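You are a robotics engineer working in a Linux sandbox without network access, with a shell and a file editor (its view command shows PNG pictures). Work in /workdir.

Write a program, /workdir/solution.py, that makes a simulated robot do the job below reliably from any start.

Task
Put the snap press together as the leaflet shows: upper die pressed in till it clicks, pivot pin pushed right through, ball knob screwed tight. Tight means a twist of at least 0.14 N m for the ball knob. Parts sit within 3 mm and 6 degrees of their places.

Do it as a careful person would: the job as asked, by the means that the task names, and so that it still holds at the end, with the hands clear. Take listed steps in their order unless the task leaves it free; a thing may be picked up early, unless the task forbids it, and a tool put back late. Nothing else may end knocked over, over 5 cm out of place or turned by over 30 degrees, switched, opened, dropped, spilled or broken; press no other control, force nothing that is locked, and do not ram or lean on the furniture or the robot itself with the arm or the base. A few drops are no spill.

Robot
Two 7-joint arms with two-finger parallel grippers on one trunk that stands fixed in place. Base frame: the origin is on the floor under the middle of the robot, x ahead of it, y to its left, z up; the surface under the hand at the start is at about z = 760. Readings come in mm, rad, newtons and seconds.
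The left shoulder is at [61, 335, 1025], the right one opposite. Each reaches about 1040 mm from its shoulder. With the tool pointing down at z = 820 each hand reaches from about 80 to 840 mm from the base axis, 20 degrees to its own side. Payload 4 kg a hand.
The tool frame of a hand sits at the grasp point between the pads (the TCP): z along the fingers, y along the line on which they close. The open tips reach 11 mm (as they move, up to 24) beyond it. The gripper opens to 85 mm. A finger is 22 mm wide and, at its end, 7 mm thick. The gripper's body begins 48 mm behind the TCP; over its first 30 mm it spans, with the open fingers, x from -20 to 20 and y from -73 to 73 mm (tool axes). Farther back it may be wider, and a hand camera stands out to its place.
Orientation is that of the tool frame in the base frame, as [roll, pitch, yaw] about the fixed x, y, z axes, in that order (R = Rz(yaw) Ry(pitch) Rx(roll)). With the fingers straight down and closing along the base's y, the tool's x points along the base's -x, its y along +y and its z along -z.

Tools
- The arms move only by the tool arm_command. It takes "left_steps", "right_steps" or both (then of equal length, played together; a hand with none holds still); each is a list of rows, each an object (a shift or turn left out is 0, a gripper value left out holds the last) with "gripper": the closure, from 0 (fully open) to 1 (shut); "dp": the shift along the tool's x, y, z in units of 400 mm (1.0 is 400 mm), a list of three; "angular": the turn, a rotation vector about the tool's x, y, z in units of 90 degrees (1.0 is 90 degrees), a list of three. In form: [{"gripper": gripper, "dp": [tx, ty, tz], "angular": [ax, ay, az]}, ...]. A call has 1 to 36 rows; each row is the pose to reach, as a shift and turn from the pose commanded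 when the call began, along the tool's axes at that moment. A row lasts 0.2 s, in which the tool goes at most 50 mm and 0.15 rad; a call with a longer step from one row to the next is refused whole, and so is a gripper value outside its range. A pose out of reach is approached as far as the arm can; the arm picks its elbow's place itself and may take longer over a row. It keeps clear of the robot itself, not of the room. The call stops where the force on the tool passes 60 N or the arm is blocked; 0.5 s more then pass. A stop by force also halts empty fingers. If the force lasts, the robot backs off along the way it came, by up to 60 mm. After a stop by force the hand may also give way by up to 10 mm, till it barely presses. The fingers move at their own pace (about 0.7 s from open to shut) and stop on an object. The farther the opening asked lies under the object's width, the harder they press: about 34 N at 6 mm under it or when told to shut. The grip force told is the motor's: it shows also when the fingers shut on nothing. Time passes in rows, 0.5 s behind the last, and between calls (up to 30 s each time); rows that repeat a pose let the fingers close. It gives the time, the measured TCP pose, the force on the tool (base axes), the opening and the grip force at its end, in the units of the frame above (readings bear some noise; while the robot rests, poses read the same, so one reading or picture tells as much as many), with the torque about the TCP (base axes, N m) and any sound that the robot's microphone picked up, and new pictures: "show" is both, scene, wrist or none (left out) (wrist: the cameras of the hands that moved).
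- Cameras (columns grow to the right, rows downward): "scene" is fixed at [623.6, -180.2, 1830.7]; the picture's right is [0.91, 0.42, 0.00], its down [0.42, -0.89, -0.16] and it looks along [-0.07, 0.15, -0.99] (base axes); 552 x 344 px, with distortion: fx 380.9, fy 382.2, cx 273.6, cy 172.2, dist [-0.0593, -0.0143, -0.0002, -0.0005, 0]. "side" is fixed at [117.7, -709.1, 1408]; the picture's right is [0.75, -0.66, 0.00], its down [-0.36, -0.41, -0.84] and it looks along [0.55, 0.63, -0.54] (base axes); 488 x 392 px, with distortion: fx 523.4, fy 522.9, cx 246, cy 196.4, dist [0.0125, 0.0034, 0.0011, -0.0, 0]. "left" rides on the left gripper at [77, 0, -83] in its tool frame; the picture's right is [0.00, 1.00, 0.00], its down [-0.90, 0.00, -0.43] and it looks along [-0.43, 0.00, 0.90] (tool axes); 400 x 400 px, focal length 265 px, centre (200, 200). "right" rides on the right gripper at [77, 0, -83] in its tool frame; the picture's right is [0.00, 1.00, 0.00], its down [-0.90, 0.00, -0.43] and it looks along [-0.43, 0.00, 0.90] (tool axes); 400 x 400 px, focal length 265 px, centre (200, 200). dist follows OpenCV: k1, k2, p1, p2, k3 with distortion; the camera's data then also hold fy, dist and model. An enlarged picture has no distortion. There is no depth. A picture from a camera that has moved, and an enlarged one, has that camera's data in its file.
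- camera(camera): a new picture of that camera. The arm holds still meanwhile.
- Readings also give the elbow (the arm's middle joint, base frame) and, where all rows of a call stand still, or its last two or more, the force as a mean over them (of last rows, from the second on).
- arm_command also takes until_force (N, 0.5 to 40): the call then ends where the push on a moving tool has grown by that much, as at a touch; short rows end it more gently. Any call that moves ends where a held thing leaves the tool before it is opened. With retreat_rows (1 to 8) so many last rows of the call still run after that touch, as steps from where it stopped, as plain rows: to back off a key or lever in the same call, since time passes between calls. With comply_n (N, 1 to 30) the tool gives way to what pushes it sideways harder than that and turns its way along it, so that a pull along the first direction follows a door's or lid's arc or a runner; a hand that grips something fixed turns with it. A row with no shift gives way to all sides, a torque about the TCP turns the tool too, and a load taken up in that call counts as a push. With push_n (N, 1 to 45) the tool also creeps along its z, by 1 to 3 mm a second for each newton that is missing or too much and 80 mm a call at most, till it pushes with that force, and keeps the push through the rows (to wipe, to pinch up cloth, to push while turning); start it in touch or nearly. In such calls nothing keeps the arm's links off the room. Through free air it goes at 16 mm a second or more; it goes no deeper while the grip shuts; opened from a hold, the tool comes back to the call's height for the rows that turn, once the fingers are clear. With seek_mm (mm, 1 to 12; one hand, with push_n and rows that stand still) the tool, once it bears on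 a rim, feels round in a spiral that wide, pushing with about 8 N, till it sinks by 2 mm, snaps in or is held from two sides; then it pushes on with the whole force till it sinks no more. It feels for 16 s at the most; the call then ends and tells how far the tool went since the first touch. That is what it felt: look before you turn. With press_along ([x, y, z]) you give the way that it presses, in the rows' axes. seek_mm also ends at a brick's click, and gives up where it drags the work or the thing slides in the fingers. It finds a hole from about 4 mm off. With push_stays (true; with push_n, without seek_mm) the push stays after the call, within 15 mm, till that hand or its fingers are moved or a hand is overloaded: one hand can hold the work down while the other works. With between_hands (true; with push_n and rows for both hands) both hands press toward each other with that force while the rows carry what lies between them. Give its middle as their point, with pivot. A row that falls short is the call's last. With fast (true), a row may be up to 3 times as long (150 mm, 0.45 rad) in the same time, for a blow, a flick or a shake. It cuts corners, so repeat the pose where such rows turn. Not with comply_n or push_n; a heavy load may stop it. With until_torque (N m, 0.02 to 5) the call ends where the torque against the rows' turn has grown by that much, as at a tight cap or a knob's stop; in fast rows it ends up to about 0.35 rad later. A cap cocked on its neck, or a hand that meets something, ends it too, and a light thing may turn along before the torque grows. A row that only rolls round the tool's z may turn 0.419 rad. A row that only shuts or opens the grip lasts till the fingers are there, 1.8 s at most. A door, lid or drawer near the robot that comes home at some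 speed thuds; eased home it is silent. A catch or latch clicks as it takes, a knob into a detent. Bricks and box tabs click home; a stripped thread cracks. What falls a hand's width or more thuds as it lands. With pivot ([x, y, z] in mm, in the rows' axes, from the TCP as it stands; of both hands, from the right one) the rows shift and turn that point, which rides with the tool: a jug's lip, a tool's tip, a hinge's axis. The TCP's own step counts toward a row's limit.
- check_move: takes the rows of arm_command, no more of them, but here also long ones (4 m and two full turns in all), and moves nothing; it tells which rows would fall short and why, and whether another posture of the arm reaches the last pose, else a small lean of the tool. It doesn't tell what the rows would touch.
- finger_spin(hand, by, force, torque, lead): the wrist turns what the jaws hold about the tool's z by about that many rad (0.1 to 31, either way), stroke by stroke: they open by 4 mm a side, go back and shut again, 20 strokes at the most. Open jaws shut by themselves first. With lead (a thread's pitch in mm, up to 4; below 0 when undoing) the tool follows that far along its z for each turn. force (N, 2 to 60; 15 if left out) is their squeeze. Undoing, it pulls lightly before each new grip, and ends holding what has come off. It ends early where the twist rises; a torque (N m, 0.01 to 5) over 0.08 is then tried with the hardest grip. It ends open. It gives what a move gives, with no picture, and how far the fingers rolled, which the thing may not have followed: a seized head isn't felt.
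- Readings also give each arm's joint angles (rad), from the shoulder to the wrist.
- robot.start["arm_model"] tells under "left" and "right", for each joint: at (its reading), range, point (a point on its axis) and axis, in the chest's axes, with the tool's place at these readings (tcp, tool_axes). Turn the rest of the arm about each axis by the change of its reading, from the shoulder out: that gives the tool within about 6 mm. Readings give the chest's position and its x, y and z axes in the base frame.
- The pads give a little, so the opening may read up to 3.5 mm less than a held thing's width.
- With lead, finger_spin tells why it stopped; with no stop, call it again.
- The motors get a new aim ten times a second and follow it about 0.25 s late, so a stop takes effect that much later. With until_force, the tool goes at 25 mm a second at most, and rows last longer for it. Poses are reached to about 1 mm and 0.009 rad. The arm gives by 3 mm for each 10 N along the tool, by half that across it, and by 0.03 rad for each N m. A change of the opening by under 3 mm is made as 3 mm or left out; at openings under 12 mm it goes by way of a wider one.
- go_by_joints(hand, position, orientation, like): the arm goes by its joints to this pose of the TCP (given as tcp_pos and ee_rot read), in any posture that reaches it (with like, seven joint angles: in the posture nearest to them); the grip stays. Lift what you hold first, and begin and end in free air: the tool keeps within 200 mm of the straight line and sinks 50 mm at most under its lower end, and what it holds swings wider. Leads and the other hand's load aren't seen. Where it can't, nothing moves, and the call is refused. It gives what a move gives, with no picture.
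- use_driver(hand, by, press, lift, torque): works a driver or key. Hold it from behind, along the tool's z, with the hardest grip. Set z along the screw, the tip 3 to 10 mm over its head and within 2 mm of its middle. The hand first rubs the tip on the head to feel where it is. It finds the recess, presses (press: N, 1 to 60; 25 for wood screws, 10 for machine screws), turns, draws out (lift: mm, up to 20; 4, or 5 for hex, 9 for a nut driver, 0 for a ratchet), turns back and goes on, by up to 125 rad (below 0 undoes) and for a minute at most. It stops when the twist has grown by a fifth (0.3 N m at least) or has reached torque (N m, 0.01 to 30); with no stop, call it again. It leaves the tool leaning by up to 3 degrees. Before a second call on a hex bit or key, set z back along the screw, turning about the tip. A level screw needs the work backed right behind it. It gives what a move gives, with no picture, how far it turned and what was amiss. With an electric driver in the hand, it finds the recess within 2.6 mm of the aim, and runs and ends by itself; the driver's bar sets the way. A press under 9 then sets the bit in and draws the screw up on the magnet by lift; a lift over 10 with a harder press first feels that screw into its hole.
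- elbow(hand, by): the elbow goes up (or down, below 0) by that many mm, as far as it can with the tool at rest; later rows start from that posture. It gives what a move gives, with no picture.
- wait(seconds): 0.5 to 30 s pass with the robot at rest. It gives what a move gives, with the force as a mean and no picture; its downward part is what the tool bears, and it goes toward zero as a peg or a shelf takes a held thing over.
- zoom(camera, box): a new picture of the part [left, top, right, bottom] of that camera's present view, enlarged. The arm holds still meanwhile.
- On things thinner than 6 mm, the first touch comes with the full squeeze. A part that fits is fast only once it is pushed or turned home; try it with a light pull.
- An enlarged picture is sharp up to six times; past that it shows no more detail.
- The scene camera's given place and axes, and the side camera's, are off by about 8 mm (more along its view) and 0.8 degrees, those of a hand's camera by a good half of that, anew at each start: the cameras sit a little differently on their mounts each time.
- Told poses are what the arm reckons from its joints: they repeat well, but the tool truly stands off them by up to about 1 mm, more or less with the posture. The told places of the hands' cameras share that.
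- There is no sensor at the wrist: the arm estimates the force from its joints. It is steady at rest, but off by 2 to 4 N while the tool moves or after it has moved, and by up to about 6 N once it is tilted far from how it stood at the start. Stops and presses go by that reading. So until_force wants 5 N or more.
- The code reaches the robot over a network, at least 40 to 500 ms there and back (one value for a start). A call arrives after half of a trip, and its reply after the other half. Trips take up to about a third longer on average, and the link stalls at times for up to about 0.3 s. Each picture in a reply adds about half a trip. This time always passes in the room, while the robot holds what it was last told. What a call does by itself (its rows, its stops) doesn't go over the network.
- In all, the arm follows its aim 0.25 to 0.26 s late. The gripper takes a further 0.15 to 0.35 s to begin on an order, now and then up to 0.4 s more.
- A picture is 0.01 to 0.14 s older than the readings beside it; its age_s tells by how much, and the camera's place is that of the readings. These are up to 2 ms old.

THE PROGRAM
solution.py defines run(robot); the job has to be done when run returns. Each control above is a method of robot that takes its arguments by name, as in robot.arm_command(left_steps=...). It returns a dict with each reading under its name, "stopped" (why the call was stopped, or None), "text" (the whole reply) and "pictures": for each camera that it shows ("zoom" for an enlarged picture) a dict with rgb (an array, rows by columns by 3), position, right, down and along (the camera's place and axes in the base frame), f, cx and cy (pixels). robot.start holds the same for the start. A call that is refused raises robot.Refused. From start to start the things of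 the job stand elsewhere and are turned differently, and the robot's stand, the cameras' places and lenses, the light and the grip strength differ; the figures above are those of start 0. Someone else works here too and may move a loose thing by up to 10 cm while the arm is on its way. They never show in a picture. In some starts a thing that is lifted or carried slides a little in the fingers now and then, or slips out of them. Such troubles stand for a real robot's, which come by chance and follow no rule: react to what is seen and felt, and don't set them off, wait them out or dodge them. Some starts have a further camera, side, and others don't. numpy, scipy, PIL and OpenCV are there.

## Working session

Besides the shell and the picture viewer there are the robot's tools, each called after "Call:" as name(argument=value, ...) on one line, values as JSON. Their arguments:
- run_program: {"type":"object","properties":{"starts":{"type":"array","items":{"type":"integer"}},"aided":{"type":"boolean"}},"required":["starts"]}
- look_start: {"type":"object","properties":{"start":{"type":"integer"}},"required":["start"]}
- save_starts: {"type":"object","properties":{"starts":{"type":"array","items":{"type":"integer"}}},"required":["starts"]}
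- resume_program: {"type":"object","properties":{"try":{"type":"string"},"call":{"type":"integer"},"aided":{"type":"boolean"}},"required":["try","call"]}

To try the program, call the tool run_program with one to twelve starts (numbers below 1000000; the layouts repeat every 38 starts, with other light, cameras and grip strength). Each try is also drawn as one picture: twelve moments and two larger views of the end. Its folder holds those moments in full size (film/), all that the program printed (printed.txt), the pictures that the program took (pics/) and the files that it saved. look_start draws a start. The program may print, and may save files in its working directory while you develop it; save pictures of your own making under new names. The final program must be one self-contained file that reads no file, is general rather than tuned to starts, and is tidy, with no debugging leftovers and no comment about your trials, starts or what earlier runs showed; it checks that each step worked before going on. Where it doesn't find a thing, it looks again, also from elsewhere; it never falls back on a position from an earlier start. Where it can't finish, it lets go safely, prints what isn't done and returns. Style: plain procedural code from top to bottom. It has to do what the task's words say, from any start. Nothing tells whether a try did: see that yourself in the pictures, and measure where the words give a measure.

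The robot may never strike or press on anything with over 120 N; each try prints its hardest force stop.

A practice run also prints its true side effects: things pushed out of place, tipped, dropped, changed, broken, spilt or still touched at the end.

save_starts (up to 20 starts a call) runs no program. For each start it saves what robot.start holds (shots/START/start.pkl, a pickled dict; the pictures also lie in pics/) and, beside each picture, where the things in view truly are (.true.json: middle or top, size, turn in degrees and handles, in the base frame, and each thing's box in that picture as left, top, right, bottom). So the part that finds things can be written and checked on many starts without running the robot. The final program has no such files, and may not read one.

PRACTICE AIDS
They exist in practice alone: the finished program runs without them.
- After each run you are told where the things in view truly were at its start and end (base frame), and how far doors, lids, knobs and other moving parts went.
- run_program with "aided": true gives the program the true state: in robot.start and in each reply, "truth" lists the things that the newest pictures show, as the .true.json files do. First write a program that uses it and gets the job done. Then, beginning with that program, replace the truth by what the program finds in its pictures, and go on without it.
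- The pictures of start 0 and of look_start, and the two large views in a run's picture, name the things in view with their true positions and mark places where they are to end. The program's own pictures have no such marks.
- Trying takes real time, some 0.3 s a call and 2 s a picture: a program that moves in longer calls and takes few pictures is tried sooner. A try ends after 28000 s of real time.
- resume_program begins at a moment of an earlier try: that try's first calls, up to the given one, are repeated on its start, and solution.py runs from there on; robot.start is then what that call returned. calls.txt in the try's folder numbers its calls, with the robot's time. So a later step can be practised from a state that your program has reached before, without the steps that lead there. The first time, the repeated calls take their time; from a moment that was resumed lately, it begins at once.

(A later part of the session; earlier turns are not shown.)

```bash
cd /workdir; wc -l dev/p*.py solution.py; cat dev/b.sh
```

```text
   214 dev/p1_shapes.py
   428 dev/p2_arm.py
   135 dev/p3a_take.py
   448 dev/p3b_see.py
   252 dev/p3c_find.py
   301 dev/p4_plan.py
   574 dev/p5_job.py
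  2470 solution.py
  4822 total
#!/bin/bash
# b.sh            : development build;  b.sh RUN CALL : build that resumes from runs/RUN/state_CALL.pkl;  b.sh final
cd /workdir/dev; F="p1_shapes.py p2_arm.py p3a_take.py p3b_see.py p3c_find.py p4_plan.py p5_job.py"
if [ "$1" = final ]; then cat $F > ../solution.py; exit; fi
cat $F dbg.py > ../solution.py
if [ -n "$1" ]; then echo "STATE = '$(base64 -w0 ../runs/$1/state_$2.pkl)'; CALL = $2" >> ../solution.py; fi
if [ -n "$3" ]; then cat $3 >> ../solution.py; fi
python3 -m pyflakes ../solution.py 2>/dev/null; python3 -c "exec(open('../solution.py').read())"
```

```bash
cd /workdir/dev; cat p5_job.py
```

```text
# ---------------------------------------------------------------- handling the parts

PITCH = 1.25               # of the knob's thread
TIGHT = 0.2                # N m; the knob needs 0.14, and the reading is rough
SPIRAL = np.array([shift(*turn("z", 137.5 * k)[:3, 0] * k ** 0.5 * 0.65) for k in range(7)])


def go(hand, pose, angles):
    if not travel(hand, pose, angles):
        raise Setback(f"the {hand} arm found no way")


def close_on(hand, name, width):
    """Shut the jaws; they must come to rest at the part's width."""
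    if abs(set_jaws(hand, 0) - width) > 3.5:
        set_jaws(hand, width + SPARE)
        settle(hand, tool(hand) @ BACK)
        raise Setback(f"the fingers missed the {name}")


def reach_in(hand, name, goal):
    """Bring the open fingers along their own line round the part."""
    settle(hand, goal @ shift(z=-32), 0.5)
    if ease(hand, goal, 4, 10) > 2.5:
        settle(hand, tool(hand) @ BACK)
        raise Setback(f"the fingers met something on their way to the {name}")
    settle(hand, goal, 0.5)


def let_go(hand, at_seat=False):
    name, _, width = held.pop(hand)
    set_jaws(hand, parted(name, width, at_seat))
    settle(hand, tool(hand) @ BACK)


def press(hand, way, newtons, move=LEVEL, **options):
    return follow(hand, [move] * 8, push_n=float(newtons), press_along=list(np.array(way, float) @ tool(hand)[:3, :3]), **options)


def hold_down(hand, spots, newtons, others):
    """Press straight down on one of the spots with shut fingertips, and stay so; gives whether the hand could do that."""
    cost, path, angles = plan_touch(hand, spots, others, heavy=newtons > 20)
    if np.isinf(cost):
        return False
    set_jaws(hand, 0)
    go(hand, path[0], angles)
    for push in newtons * np.array([1, 0.85, 0.7, 0.55]):
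        settle(hand, path[1], 0.5)
        unloaded = force(hand)
        if not press(hand, (0, 0, -1), push, push_stays=True)["stopped"]:
            sideways = (force(hand) - unloaded) * (1, 1, 0)
            if not press(hand, (0, 0, -1), push, shift(*sideways / 3 @ tool(hand)[:3, :3]), push_stays=True)["stopped"]:
                return True
    settle(hand, path[0])
    return False


def put_down(hand, onward=None):
    """Lay the held part on a free spot of the table."""
    park(OTHER[hand])
    cost, path, angles = plan_rest(hand, onward)
    if np.isinf(cost):
        raise Setback(f"there is no place to lay the {held[hand][0]} down")
    go(hand, path[0], angles)
    ease(hand, raised(path[1], -1), 4)
    name, carried, _ = held[hand]
    things[name] = tool(hand) @ carried
    let_go(hand)


def steady_rest(hand):
    """A lever that lies askew between its rest's posts may be wedged there: hold the rest down with this hand."""
    if "rest" not in things:
        return False
    lever = inv(things["rest"]) @ things["lever"]
    if not (5 < lowest("lever", lever) < 12 and 2.5 < abs(heading(lever)) < 177.5):
        return False
    others = robot_balls(hand)
    others = np.r_[others, part_balls("lever", things["lever"])]
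    spots = [things["rest"] @ shift(*spot) for spot in grid((-64, -36, 0, 36, 64), (-26, 26), 11)]
    return hold_down(hand, spots, 10, np.r_[others, others + (0, 0, LIFTS["lever"], 0)])


def fetch(name, onward, relay):
    """Pick the part up in a grip that leads on into the press."""
    for _, hand, grip, path, angles in plan_fetch(name, things[name], onward, relay)[:4]:
        park(OTHER[hand])
        set_jaws(hand, grip["width"] + SPARE)
        if travel(hand, path[0], angles):
            break
    else:
        raise Setback(f"no hand can take the {name} where it is")
    pose = last_look(hand, name)
    path = pose @ inv(things[name]) @ path
    reach_in(hand, name, path[2])
    steadied = name == "lever" and steady_rest(OTHER[hand])
    close_on(hand, name, grip["width"])
    del things[name]
    held[hand] = name, inv(path[2]) @ pose, grip["width"]
    glide(hand, path[3], 4)
    if steadied:
        settle(OTHER[hand], raised(tool(OTHER[hand]), LIFTS[name]) @ BACK)
        park(OTHER[hand])
    glide(hand, path[-1], 8)


def see_held(hand, loose=False):
    """Measure the held part with both hands' cameras as they stand; gives its pose as the other hand reckons it."""
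    name, carried, _ = held[hand]
    views = [shoot(camera, corners(name, tool(hand) @ carried), 15) for camera in (hand, OTHER[hand])]
    if not measure_held(hand, views, loose):
        raise Setback(f"the {name} doesn't show in the hand as it should")
    return as_told(views[1], tool(hand) @ held[hand][1])


def hand_over(hand, give, give_angles, grip, take, take_angles):
    """Pass the held part to the other hand."""
    other, name = OTHER[hand], held[hand][0]
    go(hand, give, give_angles)
    set_jaws(other, grip["width"] + SPARE)
    go(other, tool(hand) @ held[hand][1] @ take @ BACK, take_angles)
    reach_in(other, name, see_held(hand) @ take)
    close_on(other, name, grip["width"])
    held[other] = name, inv(take), grip["width"]
    let_go(hand)


def bring(name, plan_end=plan_seat):
    """Get the part to just before its seat, by way of the other hand or the table if need be; gives the hand that has it."""
    onward = onward_costs(name, plan_end)
    relay = min(costs.min() for costs in onward.values()) + RELAY
    for _ in range(6):
        if not held:
            fetch(name, onward, relay)
        hand = next(iter(held))
        park(OTHER[hand])
        cost, path, angles = plan_end(hand, name, present_grip(hand))
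        if meeting := plan_meeting(hand, onward, min(cost, relay)):
            hand_over(hand, *meeting)
        elif cost < relay:
            go(hand, path[0], angles)
            settle(hand, path[2])
            return hand
        else:
            put_down(hand, onward)
            locate(name)
            relay += 3 * RELAY
    raise Setback(f"the hands can't bring the {name} to the press")


def line_up(hand, name):
    """Measure the held part against the press with both hands' cameras; gives whether that worked."""
    points = np.r_[corners(name, tool(hand) @ held[hand][1]), corners(name, before_seat(name, WAYS[name][2]))]
    fork = placed(things["frame"], grid((60, 115), (-20, 20), (190, 255)))
    views = []
    for target in (points, fork if name == "lever" else points):
        views += filter(None, [look(target, 22, views, **CLOSE_UP, hands=[OTHER[hand]])])
    park(OTHER[hand])
    views = [shoot(hand, points, 22)] + views
    shown = measure_held(hand, views)
    if name == "ram" and borne_out("spring", {**scene(), name: tool(hand) @ held[hand][1]}, views)[0] < 0.35 - link["doubt"] / 6:
        raise Setback("the spring doesn't show under the ram")
    return shown


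def aim(hand, distance, offset=LEVEL):
    """The tool's pose that has the held part so far before its seat, and off by an offset in the seat's axes."""
    name, carried, _ = held[hand]
    seat = before_seat(name, distance)
    angle = heading(inv(seat) @ tool(hand) @ carried)
    if name in ("ram", "lever"):
        angle = 360 / len(TURNS[name]) * round(angle * len(TURNS[name]) / 360)
    return seat @ offset @ turn("z", angle) @ inv(carried)


def standing_out(hand):
    """How far before its seat the held part is."""
    name, carried, _ = held[hand]
    return (inv(before_seat(name, 0)) @ tool(hand) @ carried)[2, 3] * (-1 if name == "upper die" else 1)


def come_near(hand, name, offset=LEVEL):
    """Bring the held part to just before the rim of its seat; gives whether nothing was in the way."""
    _, wait, clear, _, _ = WAYS[name]
    settle(hand, aim(hand, wait, offset), 0.4)
    return ease(hand, aim(hand, clear, offset), 3) < 2


def feel_in(hand, name, offset=LEVEL):
    """Ease the held part into its seat, trying in a spiral if it meets the rim; gives whether it got there."""
    _, _, clear, inside, end = WAYS[name]
    for around in offset @ SPIRAL if come_near(hand, name, offset) else ():
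        settle(hand, aim(hand, clear, around), 0.25)
        if ease(hand, aim(hand, inside, around), 1) < 1.8:
            return ease(hand, aim(hand, end - 0.7, around), 2) < 2.5
    return False


def seat_ram(hand, name):
    """Set the ram's end on its close-fitting hole, let the hand feel its way in, and see that the ram went along."""
    _, _, clear, inside, end = WAYS[name]
    for angle in (0, 1.5, -1.5) if come_near(hand, name) else ():
        settle(hand, aim(hand, clear, turn("z", angle)), 0.4)
        if ease(hand, aim(hand, inside, turn("z", angle)), 1) > 1.5:
            press(hand, (0, 0, -1), 8, seek_mm=3)
        if standing_out(hand) < inside + 1.5:
            ease(hand, raised(tool(hand), end - standing_out(hand)), 1)
            measure_held(hand, [shoot(hand, corners(name, before_seat(name, end)), 22)])
            return standing_out(hand) < inside + 2
    return False


def seat_lever(hand, name):
    """Lower the lever into the fork clear of the back stop, then slide it back against that."""
    if not feel_in(hand, name, shift(x=-5.5)):
        return False
    settle(hand, aim(hand, 0.4, shift(x=-5.5)), 0.4)
    glide(hand, aim(hand, 0.4, shift(x=2)), 0.7, until_force=6)
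    return True


def frame_tipped(hand):
    """Whether this hand's camera shows the frame leaning away from the pin."""
    name, carried, _ = held[hand]
    view = shoot(hand, corners(name, before_seat(name, 0)), 35)
    angles = np.arange(-0.6, 7, 0.3)
    leaning = [things["frame"] @ shift(y=47) @ turn("x", -angle) @ shift(y=-47) for angle in angles]
    shares = np.array([support("frame", {"frame": pose, name: tool(hand) @ carried}, view)[0] for pose in leaning])
    return shares[angles > 1.3].max() > shares[angles < 1.3].max() + 0.05


def push_pin(hand, name):
    """Push the pin into the fork in stages, as the frame may give way if it misses a hole; gives whether it is through all three."""
    if not come_near(hand, name):
        return False
    settle(hand, aim(hand, WAYS[name][2]), 0.25)
    for distance in (WAYS[name][3], 22, 9):
        if ease(hand, aim(hand, distance), 1.5) > 2 or frame_tipped(hand):
            return False
    ease(hand, aim(hand, -0.5), 1.5)
    return not frame_tipped(hand)


def hold_ram(hand):
    return hold_down(hand, [things["frame"] @ shift(z=FORK_FLOOR + 3)], 40, robot_balls(hand))


def press_die(hand):
    """Press the upper die up harder and harder till it clicks or gives way in the fingers; gives whether it clicked."""
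    for newtons in (12, 17, 22, 26, 30, 35):
        if "snap" in link["heard"] or standing_out(hand) < -2.5 or press(hand, UP, newtons)["stopped"]:
            break
    press(hand, UP, 2)
    clicked = "snap" in link["heard"] and "pop" not in link["heard"]
    link["stiff"] += not clicked
    return clicked


def snap_in(hand, name):
    """Hold the ram down with the other hand, and press the upper die into it."""
    if not hold_ram(OTHER[hand]):
        return False
    link["heard"] = ""
    clicked = feel_in(hand, name) and press_die(hand)
    settle(OTHER[hand], raised(tool(OTHER[hand]), 45))
    if not clicked and link["stiff"] > 1:
        raise Setback("the upper die doesn't click")
    return clicked


def perch_die(low, pose, angles):
    """Stand the upper die on the low hand's level fingers, at this pose beside the press."""
    name = "upper die"
    top = bring(name, functools.partial(plan_perch, low, exact_postures(low, pose, angles)[0]))
    set_jaws(low, LEDGE["width"])
    go(low, pose, angles)
    settle(low, pose, 0.5)
    seen, perch = see_held(top), tool(low) @ inv(LEDGE["pose"])
    goal = perch @ turn("z", heading(inv(perch) @ seen)) @ inv(seen) @ tool(top)
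    settle(top, raised(goal, 5), 0.5)
    ease(top, goal, 1, 6)
    let_go(top)
    held[low] = name, inv(LEDGE["pose"]), LEDGE["width"]


def slip_under_ram(low):
    """Lift the ram a little with the other hand, bring the perched die under it, and lower it onto the die's stem."""
    top = OTHER[low]
    see_held(low, loose=True)
    cost, path, angles = easiest(plan_lift(top, grip) for grip in GRIPS["ram"] if grip["zone"] == "head")
    if np.isinf(cost):
        raise Setback("no hand can lift the ram")
    set_jaws(top, RAM_HEAD + SPARE)
    go(top, path[0], angles)
    grasp = shift(*(last_look(top, "ram") - scene()["ram"])[:2, 3]) @ path[1]
    reach_in(top, "ram", grasp)
    close_on(top, "ram", RAM_HEAD)
    ease(top, raised(grasp, 8), 1, 12)
    settle(low, aim(low, 7.5) @ shift(z=-40), 0.5)
    ease(low, aim(low, 7.5), 3)
    on_stem = False
    for around in SPIRAL if measure_held(low, [shoot(low, corners("upper die", before_seat("upper die", 0)), 30)], loose=True) else ():
        settle(low, aim(low, 4.5, around), 0.3)
        if on_stem := ease(top, grasp, 1) < 2:
            break
        ease(top, raised(grasp, 8), 1, 12)
    set_jaws(top, RAM_HEAD + SPARE)
    settle(top, tool(top) @ BACK)
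    return on_stem


def snap_from_below():
    """Push the upper die in from beneath, for a snap that is stiffer than the pads' hold; gives the hand, or None if none gets there."""
    cost, path, angles, low = plan_ledge()
    if np.isinf(cost):
        return None
    name, top, clicked = "upper die", OTHER[low], False
    perch_die(low, path[0], angles)
    try:
        if slip_under_ram(low) and hold_ram(top):
            link["heard"] = ""
            ease(low, aim(low, WAYS[name][4]), 1)
            clicked = press_die(low) or press_die(low)
            settle(top, raised(tool(top), 45))
            settle(low, aim(low, 6), 1)
    finally:
        pose = tool(low) @ held.pop(low)[1]
        if not clicked:
            things[name] = pose
        set_jaws(low, 30)
        settle(low, tool(low) @ BACK)
    if not clicked:
        raise Setback("the upper die doesn't click")
    return low


def off_place(name, pose):
    """How far, in mm, the ends of a part's axis are from their places; the lever may swing sideways in its fork."""
    ends = corners(name, LEVEL) * ((1, 0, 0) if name == "lever" else UP)
    errors = placed(inv(before_seat(name, 0)) @ pose, ends) - ends
    return norm(errors * ((1, 0, 0.3) if name == "lever" else 1), axis=1).max()


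def check(name, hand=None):
    """Measure where a part sits in the press, beginning with this hand's camera; gives how far along its axis it stands out."""
    expected = scene()[name]
    views = [shoot(hand, corners(name, expected), 25)] if hand else []
    for count in (2, 4):
        for _ in range(count - len(views)):
            views += filter(None, [look(corners(name, expected), 25, views, **CLOSE_UP)])
        pose = measure(name, expected, expected, FORKED if name == "lever" else SEATED, views) if views else None
        if pose is not None and off_place(name, pose) < LIMITS[name]:
            fitted[name] = inv(things["frame"]) @ pose
            return (inv(before_seat(name, 0)) @ pose)[2, 3]
    del fitted[name]
    things[name] = expected if pose is None else pose
    raise Setback(f"the {name} isn't in its place")


def set_in(hand, name):
    """Line the held part up with its seat, set it in and let go."""
    step = {"ram": seat_ram, "upper die": snap_in, "lever": seat_lever, "pin": push_pin}.get(name, feel_in)
    for _ in range(3):
        if line_up(hand, name) and step(hand, name):
            return let_go(hand, at_seat=True)
        settle(hand, aim(hand, WAYS[name][1]))
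    raise Setback(f"the {name} didn't go in")


def fit_part(name):
    """Bring the part to the press and set it in; gives the hand that did it."""
    hand = bring(name)
    try:
        set_in(hand, name)
    except Setback:
        if hand in held:
            ease(hand, aim(hand, WAYS[name][1]), 3)
            raise
        things.pop(name, None)
        for side in HANDS:
            back_off(side)
    return hand


def put_in(name):
    """Find a part, put it into the press and see that it sits."""
    stiff = name == "upper die" and link["stiff"] > 1
    for hand in [hand for hand in held if held[hand][0] != name or stiff]:
        put_down(hand)
    if not held:
        locate(name)
        if off_place(name, things[name]) < LIMITS[name]:
            fitted[name] = inv(things["frame"]) @ things.pop(name)
            check(name)
            return
    hand = stiff and snap_from_below() or fit_part(name)
    fitted[name] = inv(things["frame"]) @ before_seat(name, WAYS[name][4] * (name == "knob"))
    if check(name, hand) > 1.5 and name == "pin":
        push_pin_home()


def poke_pin(hand, path, angles, depth):
    """Bring shut fingertips before the pin's head, and go on along the pin by this depth."""
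    park(OTHER[hand])
    set_jaws(hand, 0)
    go(hand, path[0], angles)
    settle(hand, path[1], 0.5)
    ease(hand, shift(*things["frame"][:3, 1] * depth) @ path[1], 1)


def push_pin_home():
    """See that the pin is right through; push on its head with a fingertip if it isn't."""
    for allowed in (1.2, 1.6, 2, 2.4):
        if (out := check("pin")) < allowed:
            return
        cost, path, angles, hand = easiest((*plan_poke(hand, out), hand) for hand in HANDS)
        if np.isfinite(cost):
            poke_pin(hand, path, angles, out + 4.5)
            settle(hand, path[0])
            fitted["pin"] = SEATS["pin"]
    raise Setback("the pin isn't right through")


def stroke(hand, start, grip, degrees, squeeze):
    """Swing the open jaws back to start, shut them on the knob, turn it and open them; gives the twist that it bore at the end."""
    def arc(first, last):
        return [row(inv(tool(hand)) @ start @ inv(grip["pose"]) @ turn("z", -angle) @ shift(z=-angle / 150) @ grip["pose"])
                for angle in np.linspace(first, last, 2 + int(abs(last - first) / 7.6))[1:]]

    back = arc(heading(start @ inv(tool(hand))), 0)
    reply = call("arm_command", **{hand + "_steps": back + [{**back[-1], **jaws(grip["width"] - squeeze)}] * 2 + arc(0, degrees)})
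    loaded, width = torque(hand), opening(hand)
    set_jaws(hand, grip["width"] + SPARE)
    if reply["stopped"] or abs(width - grip["width"]) > 3.5:
        raise Setback("the fingers lost the knob")
    borne, along = loaded - torque(hand), tool(hand)[:3, 2]
    return min(borne[2], borne @ along / along[2])


def centre_knob():
    """Bring the lever to the middle of its fork by the knob, with a finger of the other hand before the pin's head.

    Gives the hand, its pose with open jaws round the knob, the grip, and the other hand's plan.
    """
    cost, path, angles, hand, grip, guard = plan_turning()
    if np.isinf(cost):
        raise Setback("no hand can turn the knob")
    if guard:
        poke_pin(OTHER[hand], *guard[1:], 2.3)
    else:
        park(OTHER[hand])
    set_jaws(hand, grip["width"] + SPARE)
    go(hand, path[0], angles)
    start = shift(*last_look(hand, "knob")[:2, 3] - before_seat("knob", 3)[:2, 3]) @ path[1]
    reach_in(hand, "knob", start)
    close_on(hand, "knob", grip["width"])
    start = shift(*-things["frame"][:3, 1] * fitted["knob"][1, 3]) @ start
    settle(hand, start, 0.4)
    set_jaws(hand, grip["width"] + SPARE)
    fitted["lever"], fitted["knob"][:2, 3] = SEATS["lever"], SEATS["knob"][:2, 3]
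    return hand, start, grip, guard


def leave_knob(hand, guard):
    """Draw both hands away; gives how far the knob stands above its seat."""
    settle(hand, tool(hand) @ BACK)
    if guard:
        settle(OTHER[hand], guard[1][0])
    return check("knob", hand)


def screw_knob(squeeze):
    """Screw the knob down, in long strokes while it stands high, till the fingers slip on it; gives whether it is tight."""
    quarters = int((fitted["knob"][2, 3] - SEATS["knob"][2, 3] - 1.2) / PITCH * 4)
    hand, start, grip, guard = centre_knob()
    firm = []
    for count in range(max(quarters, 0) + 45):
        fitted["knob"][2, 3] = SEATS["knob"][2, 3] + max(quarters - count, 0) * PITCH / 4
        degrees = 25 if any(firm[-1:]) else 90 if count < quarters else 35
        firm.append(stroke(hand, start, grip, degrees, squeeze) > TIGHT)
        if tight := firm[-1] and any(firm[-3:-1]):
            break
    return leave_knob(hand, guard) < 2.5 and tight


def tighten():
    """Screw the knob tight, with a harder squeeze if the fingers slip too soon."""
    push_pin_home()
    if not any(screw_knob(squeeze) for squeeze in (4.5, 6, 9)):
        raise Setback("the knob isn't tight")


def straighten():
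    """See that the tightening has neither left the lever askew in its fork nor worked the pin out."""
    for allowed in (1.6, 2.2, 2.8, 3.4):
        if abs(fitted["knob"][1, 3]) < allowed:
            return push_pin_home()
        hand, _, _, guard = centre_knob()
        leave_knob(hand, guard)
    raise Setback("the lever stands askew")


def back_off(hand):
    """Draw the hand away if it stands close to anything."""
    balls, poses = tool_balls(hand), np.array([tool(hand), tool(hand) @ BACK, raised(tool(hand), 55)])
    here, behind, _ = room_gap(placed(poses, balls[:, :3]), balls[:, 3], scene())
    if here < 12:
        ease(hand, poses[1 if behind > here else 2], 5, 12)


def frame_stands():
    """Measure the frame anew from two sides; gives whether it is about where it was."""
    views, pose = [], things["frame"]
    for _ in range(2):
        views += filter(None, [look(corners("frame", pose)[::5], 30, views, (300, 380), (35, 50, 65))])
        if not views:
            return False
        pose = refined("frame", pose, views, scene(fitted), STANDING / 2)
    if borne_out("frame", {**scene(), "frame": pose}, views)[0] < 0.55:
        return False
    things["frame"] = pose
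    return True


def recover(step):
    """After a setback, get the hands clear and see whether the things, the frame and its newest part still stand as they did."""
    for hand in HANDS:
        back_off(hand)
    whole = clear_overview()
    survey_all(whole, but=step)
    if not frame_stands():
        find_frame(whole)
        frame_stands()
    if step in things and over_seat(step, things[step]):
        locate(step)
    if fitted and not (step in things and over_seat(step, things[step])):
        check(list(fitted)[-1])


def steps_left(done):
    """What is still to do; what was done to the knob counts only while it is in its place."""
    if "knob" not in fitted:
        done -= {"tightening", "straightening"}
    return [step for step in ("bearings", *SEATS, "tightening", "straightening") if step not in done and step not in fitted]


def run(robot):
    wake(robot)
    done, setbacks, shaken = set(), [], False
    while (left := steps_left(done)) and setbacks.count(step := left[0]) < 9:
        link["doubt"] = 0.3 * setbacks.count(step)
        try:
            if shaken:
                shaken = False
                recover(step)
            elif step in SEATS:
                put_in(step)
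            else:
                {"bearings": get_bearings, "tightening": tighten, "straightening": straighten}[step]()
                done.add(step)
        except (Setback, robot.Refused) as trouble:
            print(f"{step}: {trouble}")
            setbacks.append(step)
            shaken = step != "bearings"
    for hand in HANDS:
        try:
            if hand in held:
                put_down(hand)
            park(hand)
        except (Setback, robot.Refused) as trouble:
            print(trouble)
    print(f"Not done: {', '.join(left)}." if left else "The press is put together.")
```

```bash
cd /workdir/dev; cat dbg.py; ./b.sh; ls ../runs | tail -3; df -h /workdir | tail -1
```

```text
# ---- development harness
import pickle, time, base64
np.set_printoptions(precision=2, suppress=True, linewidth=200)
NAMES = {"snap press frame": "frame", "lower die": "lower die", "return spring": "spring", "square ram": "ram", "press lever": "lever",
         "pivot pin": "pin", "upper die": "upper die", "ball knob": "knob", "die rack": "rack", "pin cradle": "cradle", "lever rest": "rest"}
TRUTH, T0, N, DEPTH, SHOT = {}, time.time(), [0], [0], [0]
LOG = open("log.txt", "w")
def say(*a): _print("[%d %ds]" % (N[0], time.time() - T0) + " " * DEPTH[0], *a, flush=True, file=LOG)
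_print = print
def print(*a): say("PRINT", *a); _print(*a, flush=True)
def wrap(name, after=None, before=None, nest=False):
    f = globals()[name]
    def g(*a, **k):
        memo = before(*a, **k) if before else None
        DEPTH[0] += nest
        try: r = f(*a, **k)
        finally: DEPTH[0] -= nest
        if after: after(r, memo, *a, **k)
        return r
    globals()[name] = g
def rel(P): 
    Q = inv(things["frame"]) @ P; return "%s r%s" % (Q[:3, 3], np.degrees(rotation_of(Q)).round(1))
def dev(name, P):
    Q = inv(before_seat(name, 0)) @ P; z = before_seat(name, 0)[:3, :3].T @ P[:3, 2]
    return "d%s tilt%s yaw %.1f" % (Q[:3, 3], np.degrees(z[:2]).round(1), heading(Q))
def picture(tag, views, poses, names):
    ims = []
    for view in views:
        k = 600 / max(view["rgb"].shape[:2]); im = cv2.resize((255 * (view["rgb"] / 255.) ** 0.75).astype(np.uint8), None, fx=k, fy=k, interpolation=cv2.INTER_CUBIC)
        for name in names:
            if name not in poses: continue
            P, W = outline(name, poses, view)
            if len(P) == 0: continue
            s, nr, sz = across(view, P, W); ok = edge_gaps(view, s, nr)[0] < 1 + 0.4 / sz
            for p, o in zip((s + 0.5) * k - 0.5, ok): cv2.circle(im, (int(round(p[0])), int(round(p[1]))), 1, (0, 255, 255) if o else (255, 0, 255), -1)
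        ims.append(cv2.copyMakeBorder(im, 0, 600 - im.shape[0], 0, 0, cv2.BORDER_CONSTANT))
    SHOT[0] += 1; f = "v%02d_%s" % (SHOT[0], tag.replace(" ", ""))
    cv2.imwrite(f + ".jpg", np.hstack(ims)[..., ::-1])
    pickle.dump(dict(views=[{k: v for k, v in w.items() if k not in ("edges", "colours", "top")} for w in views], poses=poses, eyes=dict(eyes), things=dict(things), fitted=dict(fitted),
                     tools={h: tool(h) for h in HANDS}, held=dict(held), truth=dict(TRUTH)), open(f + ".pkl", "wb"))
    return f
class Spy:
    def __init__(s, robot): s.r = robot; s.start = robot.start; s.Refused = robot.Refused
    def __getattr__(s, control):
        def f(**k):
            try: r = getattr(s.r, control)(**k)
            except s.r.Refused as e:
                say("REFUSED", control, str(e)[:150]); raise
            N[0] += 1; link["t"] = r.get("time_s", 0)
            for th in r.get("truth") or []: TRUTH[NAMES.get(th["name"], th["name"])] = th
            if r["stopped"] and "as much as was asked" not in r["stopped"]: say("STOPPED", control, r["stopped"][:150])
            for l in r["text"].split("\n"):
                if l.startswith("heard") or "out of reach" in l: say("TEXT", l[:150])
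            return r
        return f
def truth(name):
    t = TRUTH.get(name); return "" if not t else "truth %s y%s t%s" % (t["centre"], t["yaw"], t["tilt"])
def _state(name): pickle.dump(dict(things=things, fitted=fitted, held=held, eyes=eyes, arms=arms, places=link["places"], first=link["first view"], scene={k: v for k, v in link["pictures"]["scene"].items() if k != "rgb"}), open("state_%d.pkl" % N[0], "wb")); say("=====", name)
def _ease(r, m, hand, goal, step, limit=8):
    if link.get("verbose") or r > 1.5: say("ease", hand[0], "went %.1f short %.2f" % (m - r, r), "F", things["frame"][:3, :3].T @ force(hand))
def _measure(r, m, name, expected, axes, spread, views):
    poses = {**scene(), name: expected if r is None else r}
    f = picture("m_" + name, views, poses, ["frame", name] + ["lever"] * (name in ("knob", "pin")))
    say(f, "None" if r is None else "moved %s %s" % ((inv(axes) @ r @ inv(expected) @ axes)[:3, 3], np.degrees(rotation_of(inv(axes) @ r @ inv(expected) @ axes)).round(1)),
        "sup", np.array([support(name, poses, v)[0] for v in views]), np.array([support("frame", poses, v)[0] for v in views]), "frame moved", (inv(m) @ things["frame"])[:2, 3].round(1),
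        ("lever %s %s" % (dev("lever", poses["lever"]), np.array([support("lever", poses, v)[0] for v in views]))) if name in ("knob", "pin") and "lever" in fitted else "")
def _recognise(r, m, name, views, middle, reach, known, guesses=()):
    if views[-1]["camera"] != "scene" and name != "frame" and (len(views) > 1 or r[1] < 0.5):
        f = picture("r_" + name, views, {**known, **({name: r[0]} if r[1] else {})}, [name])
        say(f, None if not r[1] else "%s z%s sup %.2f" % (middle_of(name, r[0]).round(1), r[0][:3, 2], r[1]), truth(name))
def _survey(r, m, view, names):
    say(picture("survey", [view], scene(), list(scene())), " ".join("%s%s" % (n[:3], middle_of(n, things[n]).round().astype(int)) if n in things else n + ":NONE" for n in names))
def _plan(r, m, name, pose, onward, relay):
    if r and np.isfinite(relay): c, h, g, p, q = r[0]; say("plan", h, g["zone"], "slope %d" % np.degrees(np.arcsin(-p[2][2, 2])), "cost %.1f" % c, len(r))
wrap("put_in", before=_state, nest=True)
wrap("ease", _ease, lambda hand, goal, *a, **k: short_of(hand, goal))
wrap("measure", _measure, lambda *a: things["frame"])
wrap("recognise", _recognise)
wrap("recognise_fallen", _recognise)
wrap("survey_all", lambda r, m, view, but=None: _survey(r, m, view, list(scene())))
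wrap("plan_fetch", _plan)
wrap("calibrate", lambda r, m, views: say("calibrated", r[:3, 3], "%.1f" % heading(r), np.array([support("frame", {"frame": r}, v)[0] for v in views]), truth("frame"), views[0]["camera"], np.r_[eyes[views[0]["camera"]][:3, 3], np.degrees(rotation_of(eyes[views[0]["camera"]]))]))
wrap("close_on", lambda r, m, hand, name, width: name in fitted or say("grip", hand, name, m, "->", opening(hand), force(hand)), lambda hand, *a: opening(hand))
wrap("check", lambda r, m, name, *a, **k: say("check", name, "%.2f" % r, dev(name, things["frame"] @ fitted[name]), truth(name)))
wrap("press", lambda r, m, hand, way, n, *a, **k: say("press", hand[0], n, "z %.1f" % (tool(hand)[2, 3] - (aim(hand, 0)[2, 3] if hand in held else 0)), np.array([force(h)[2] for h in HANDS])))
wrap("tighten", before=lambda: _state("tighten"), nest=True)
wrap("straighten", before=lambda: _state("straighten"), nest=True)
wrap("recover", before=lambda s: _state("recover"), nest=True)
wrap("put_down", before=lambda hand, *a: say("put_down", hand))
wrap("hand_over", before=lambda hand, give, *a: say("hand_over", hand, give[:3, 3].round()))
wrap("frame_tipped", lambda r, m, hand: r and say("frame_tipped", standing_out(hand)))
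wrap("seat_lever", lambda r, m, hand, name: say("seat_lever", r, dev(name, tool(hand) @ held[hand][1])))
wrap("seat_ram", lambda r, m, hand, name: say("seat_ram", r, dev(name, tool(hand) @ held[hand][1])))
wrap("centre_knob", lambda r, m: say("centre_knob", r[0], r[2]["zone"], "guard", r[3] and "%.1f" % r[3][0], force(OTHER[r[0]])))
wrap("last_look", lambda r, m, hand, name: say("last_look", hand, name, (r - scene()[name])[:3, 3]))
wrap("stroke", lambda r, m, hand, start, grip, degrees, squeeze: say("stroke %d/%.1f twist %.2f" % (degrees, squeeze, r), link["heard"][-20:]) if r > 0.1 or link.get("verbose") else None)
wrap("hold_down", lambda r, m, hand, spots, n, o: say("hold_down", hand, n, r, force(hand), "slope %d" % np.degrees(np.arcsin(-tool(hand)[2, 2]))))
wrap("novelties", lambda r, m, view: say("novelties", [p[:2].round() for p in r]))
def _examine(r, m, name, guess): say("examine", name, middle_of(name, guess).round(), r)
wrap("examine", _examine)
wrap("travel", lambda r, m, hand, *a: r or say("travel failed", hand))
_run = run
def run(robot):
    robot = Spy(robot)
    if "STATE" in globals():
        S = pickle.loads(base64.b64decode(STATE)); N[0] = CALL
        def wake(robot):
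            link.update(robot.start, robot=robot, heard="", doubt=0, stiff=0, places=S["places"][:, :2], pictures={"scene": S["scene"]}); link["verbose"] = 1; link["first view"] = S.get("first")
            for k in ("things", "fitted", "held", "eyes", "arms"): globals()[k].update(S[k])
            call("wait", seconds=0.5)
        globals().update(wake=wake, get_bearings=lambda: None)
    _run(robot)
def _swivel(hand): return "elbow z %.0f q %s" % (link[hand + "_elbow"][2] - TABLE, posture(hand))
wrap("plan_ledge", lambda r, m: say("plan_ledge %.1f" % r[0], r[3], r[2]))
wrap("perch_die", lambda r, m, low, *a: (say("perched", _swivel(low)), _state("perched")))
wrap("slip_under_ram", lambda r, m, low: (say("slip_under_ram", r, dev("upper die", tool(low) @ held[low][1]), _swivel(low)), _state("under")))
046_start132
046_start133
046_start155
/dev/vda        252G   11G   71G  14% /
```

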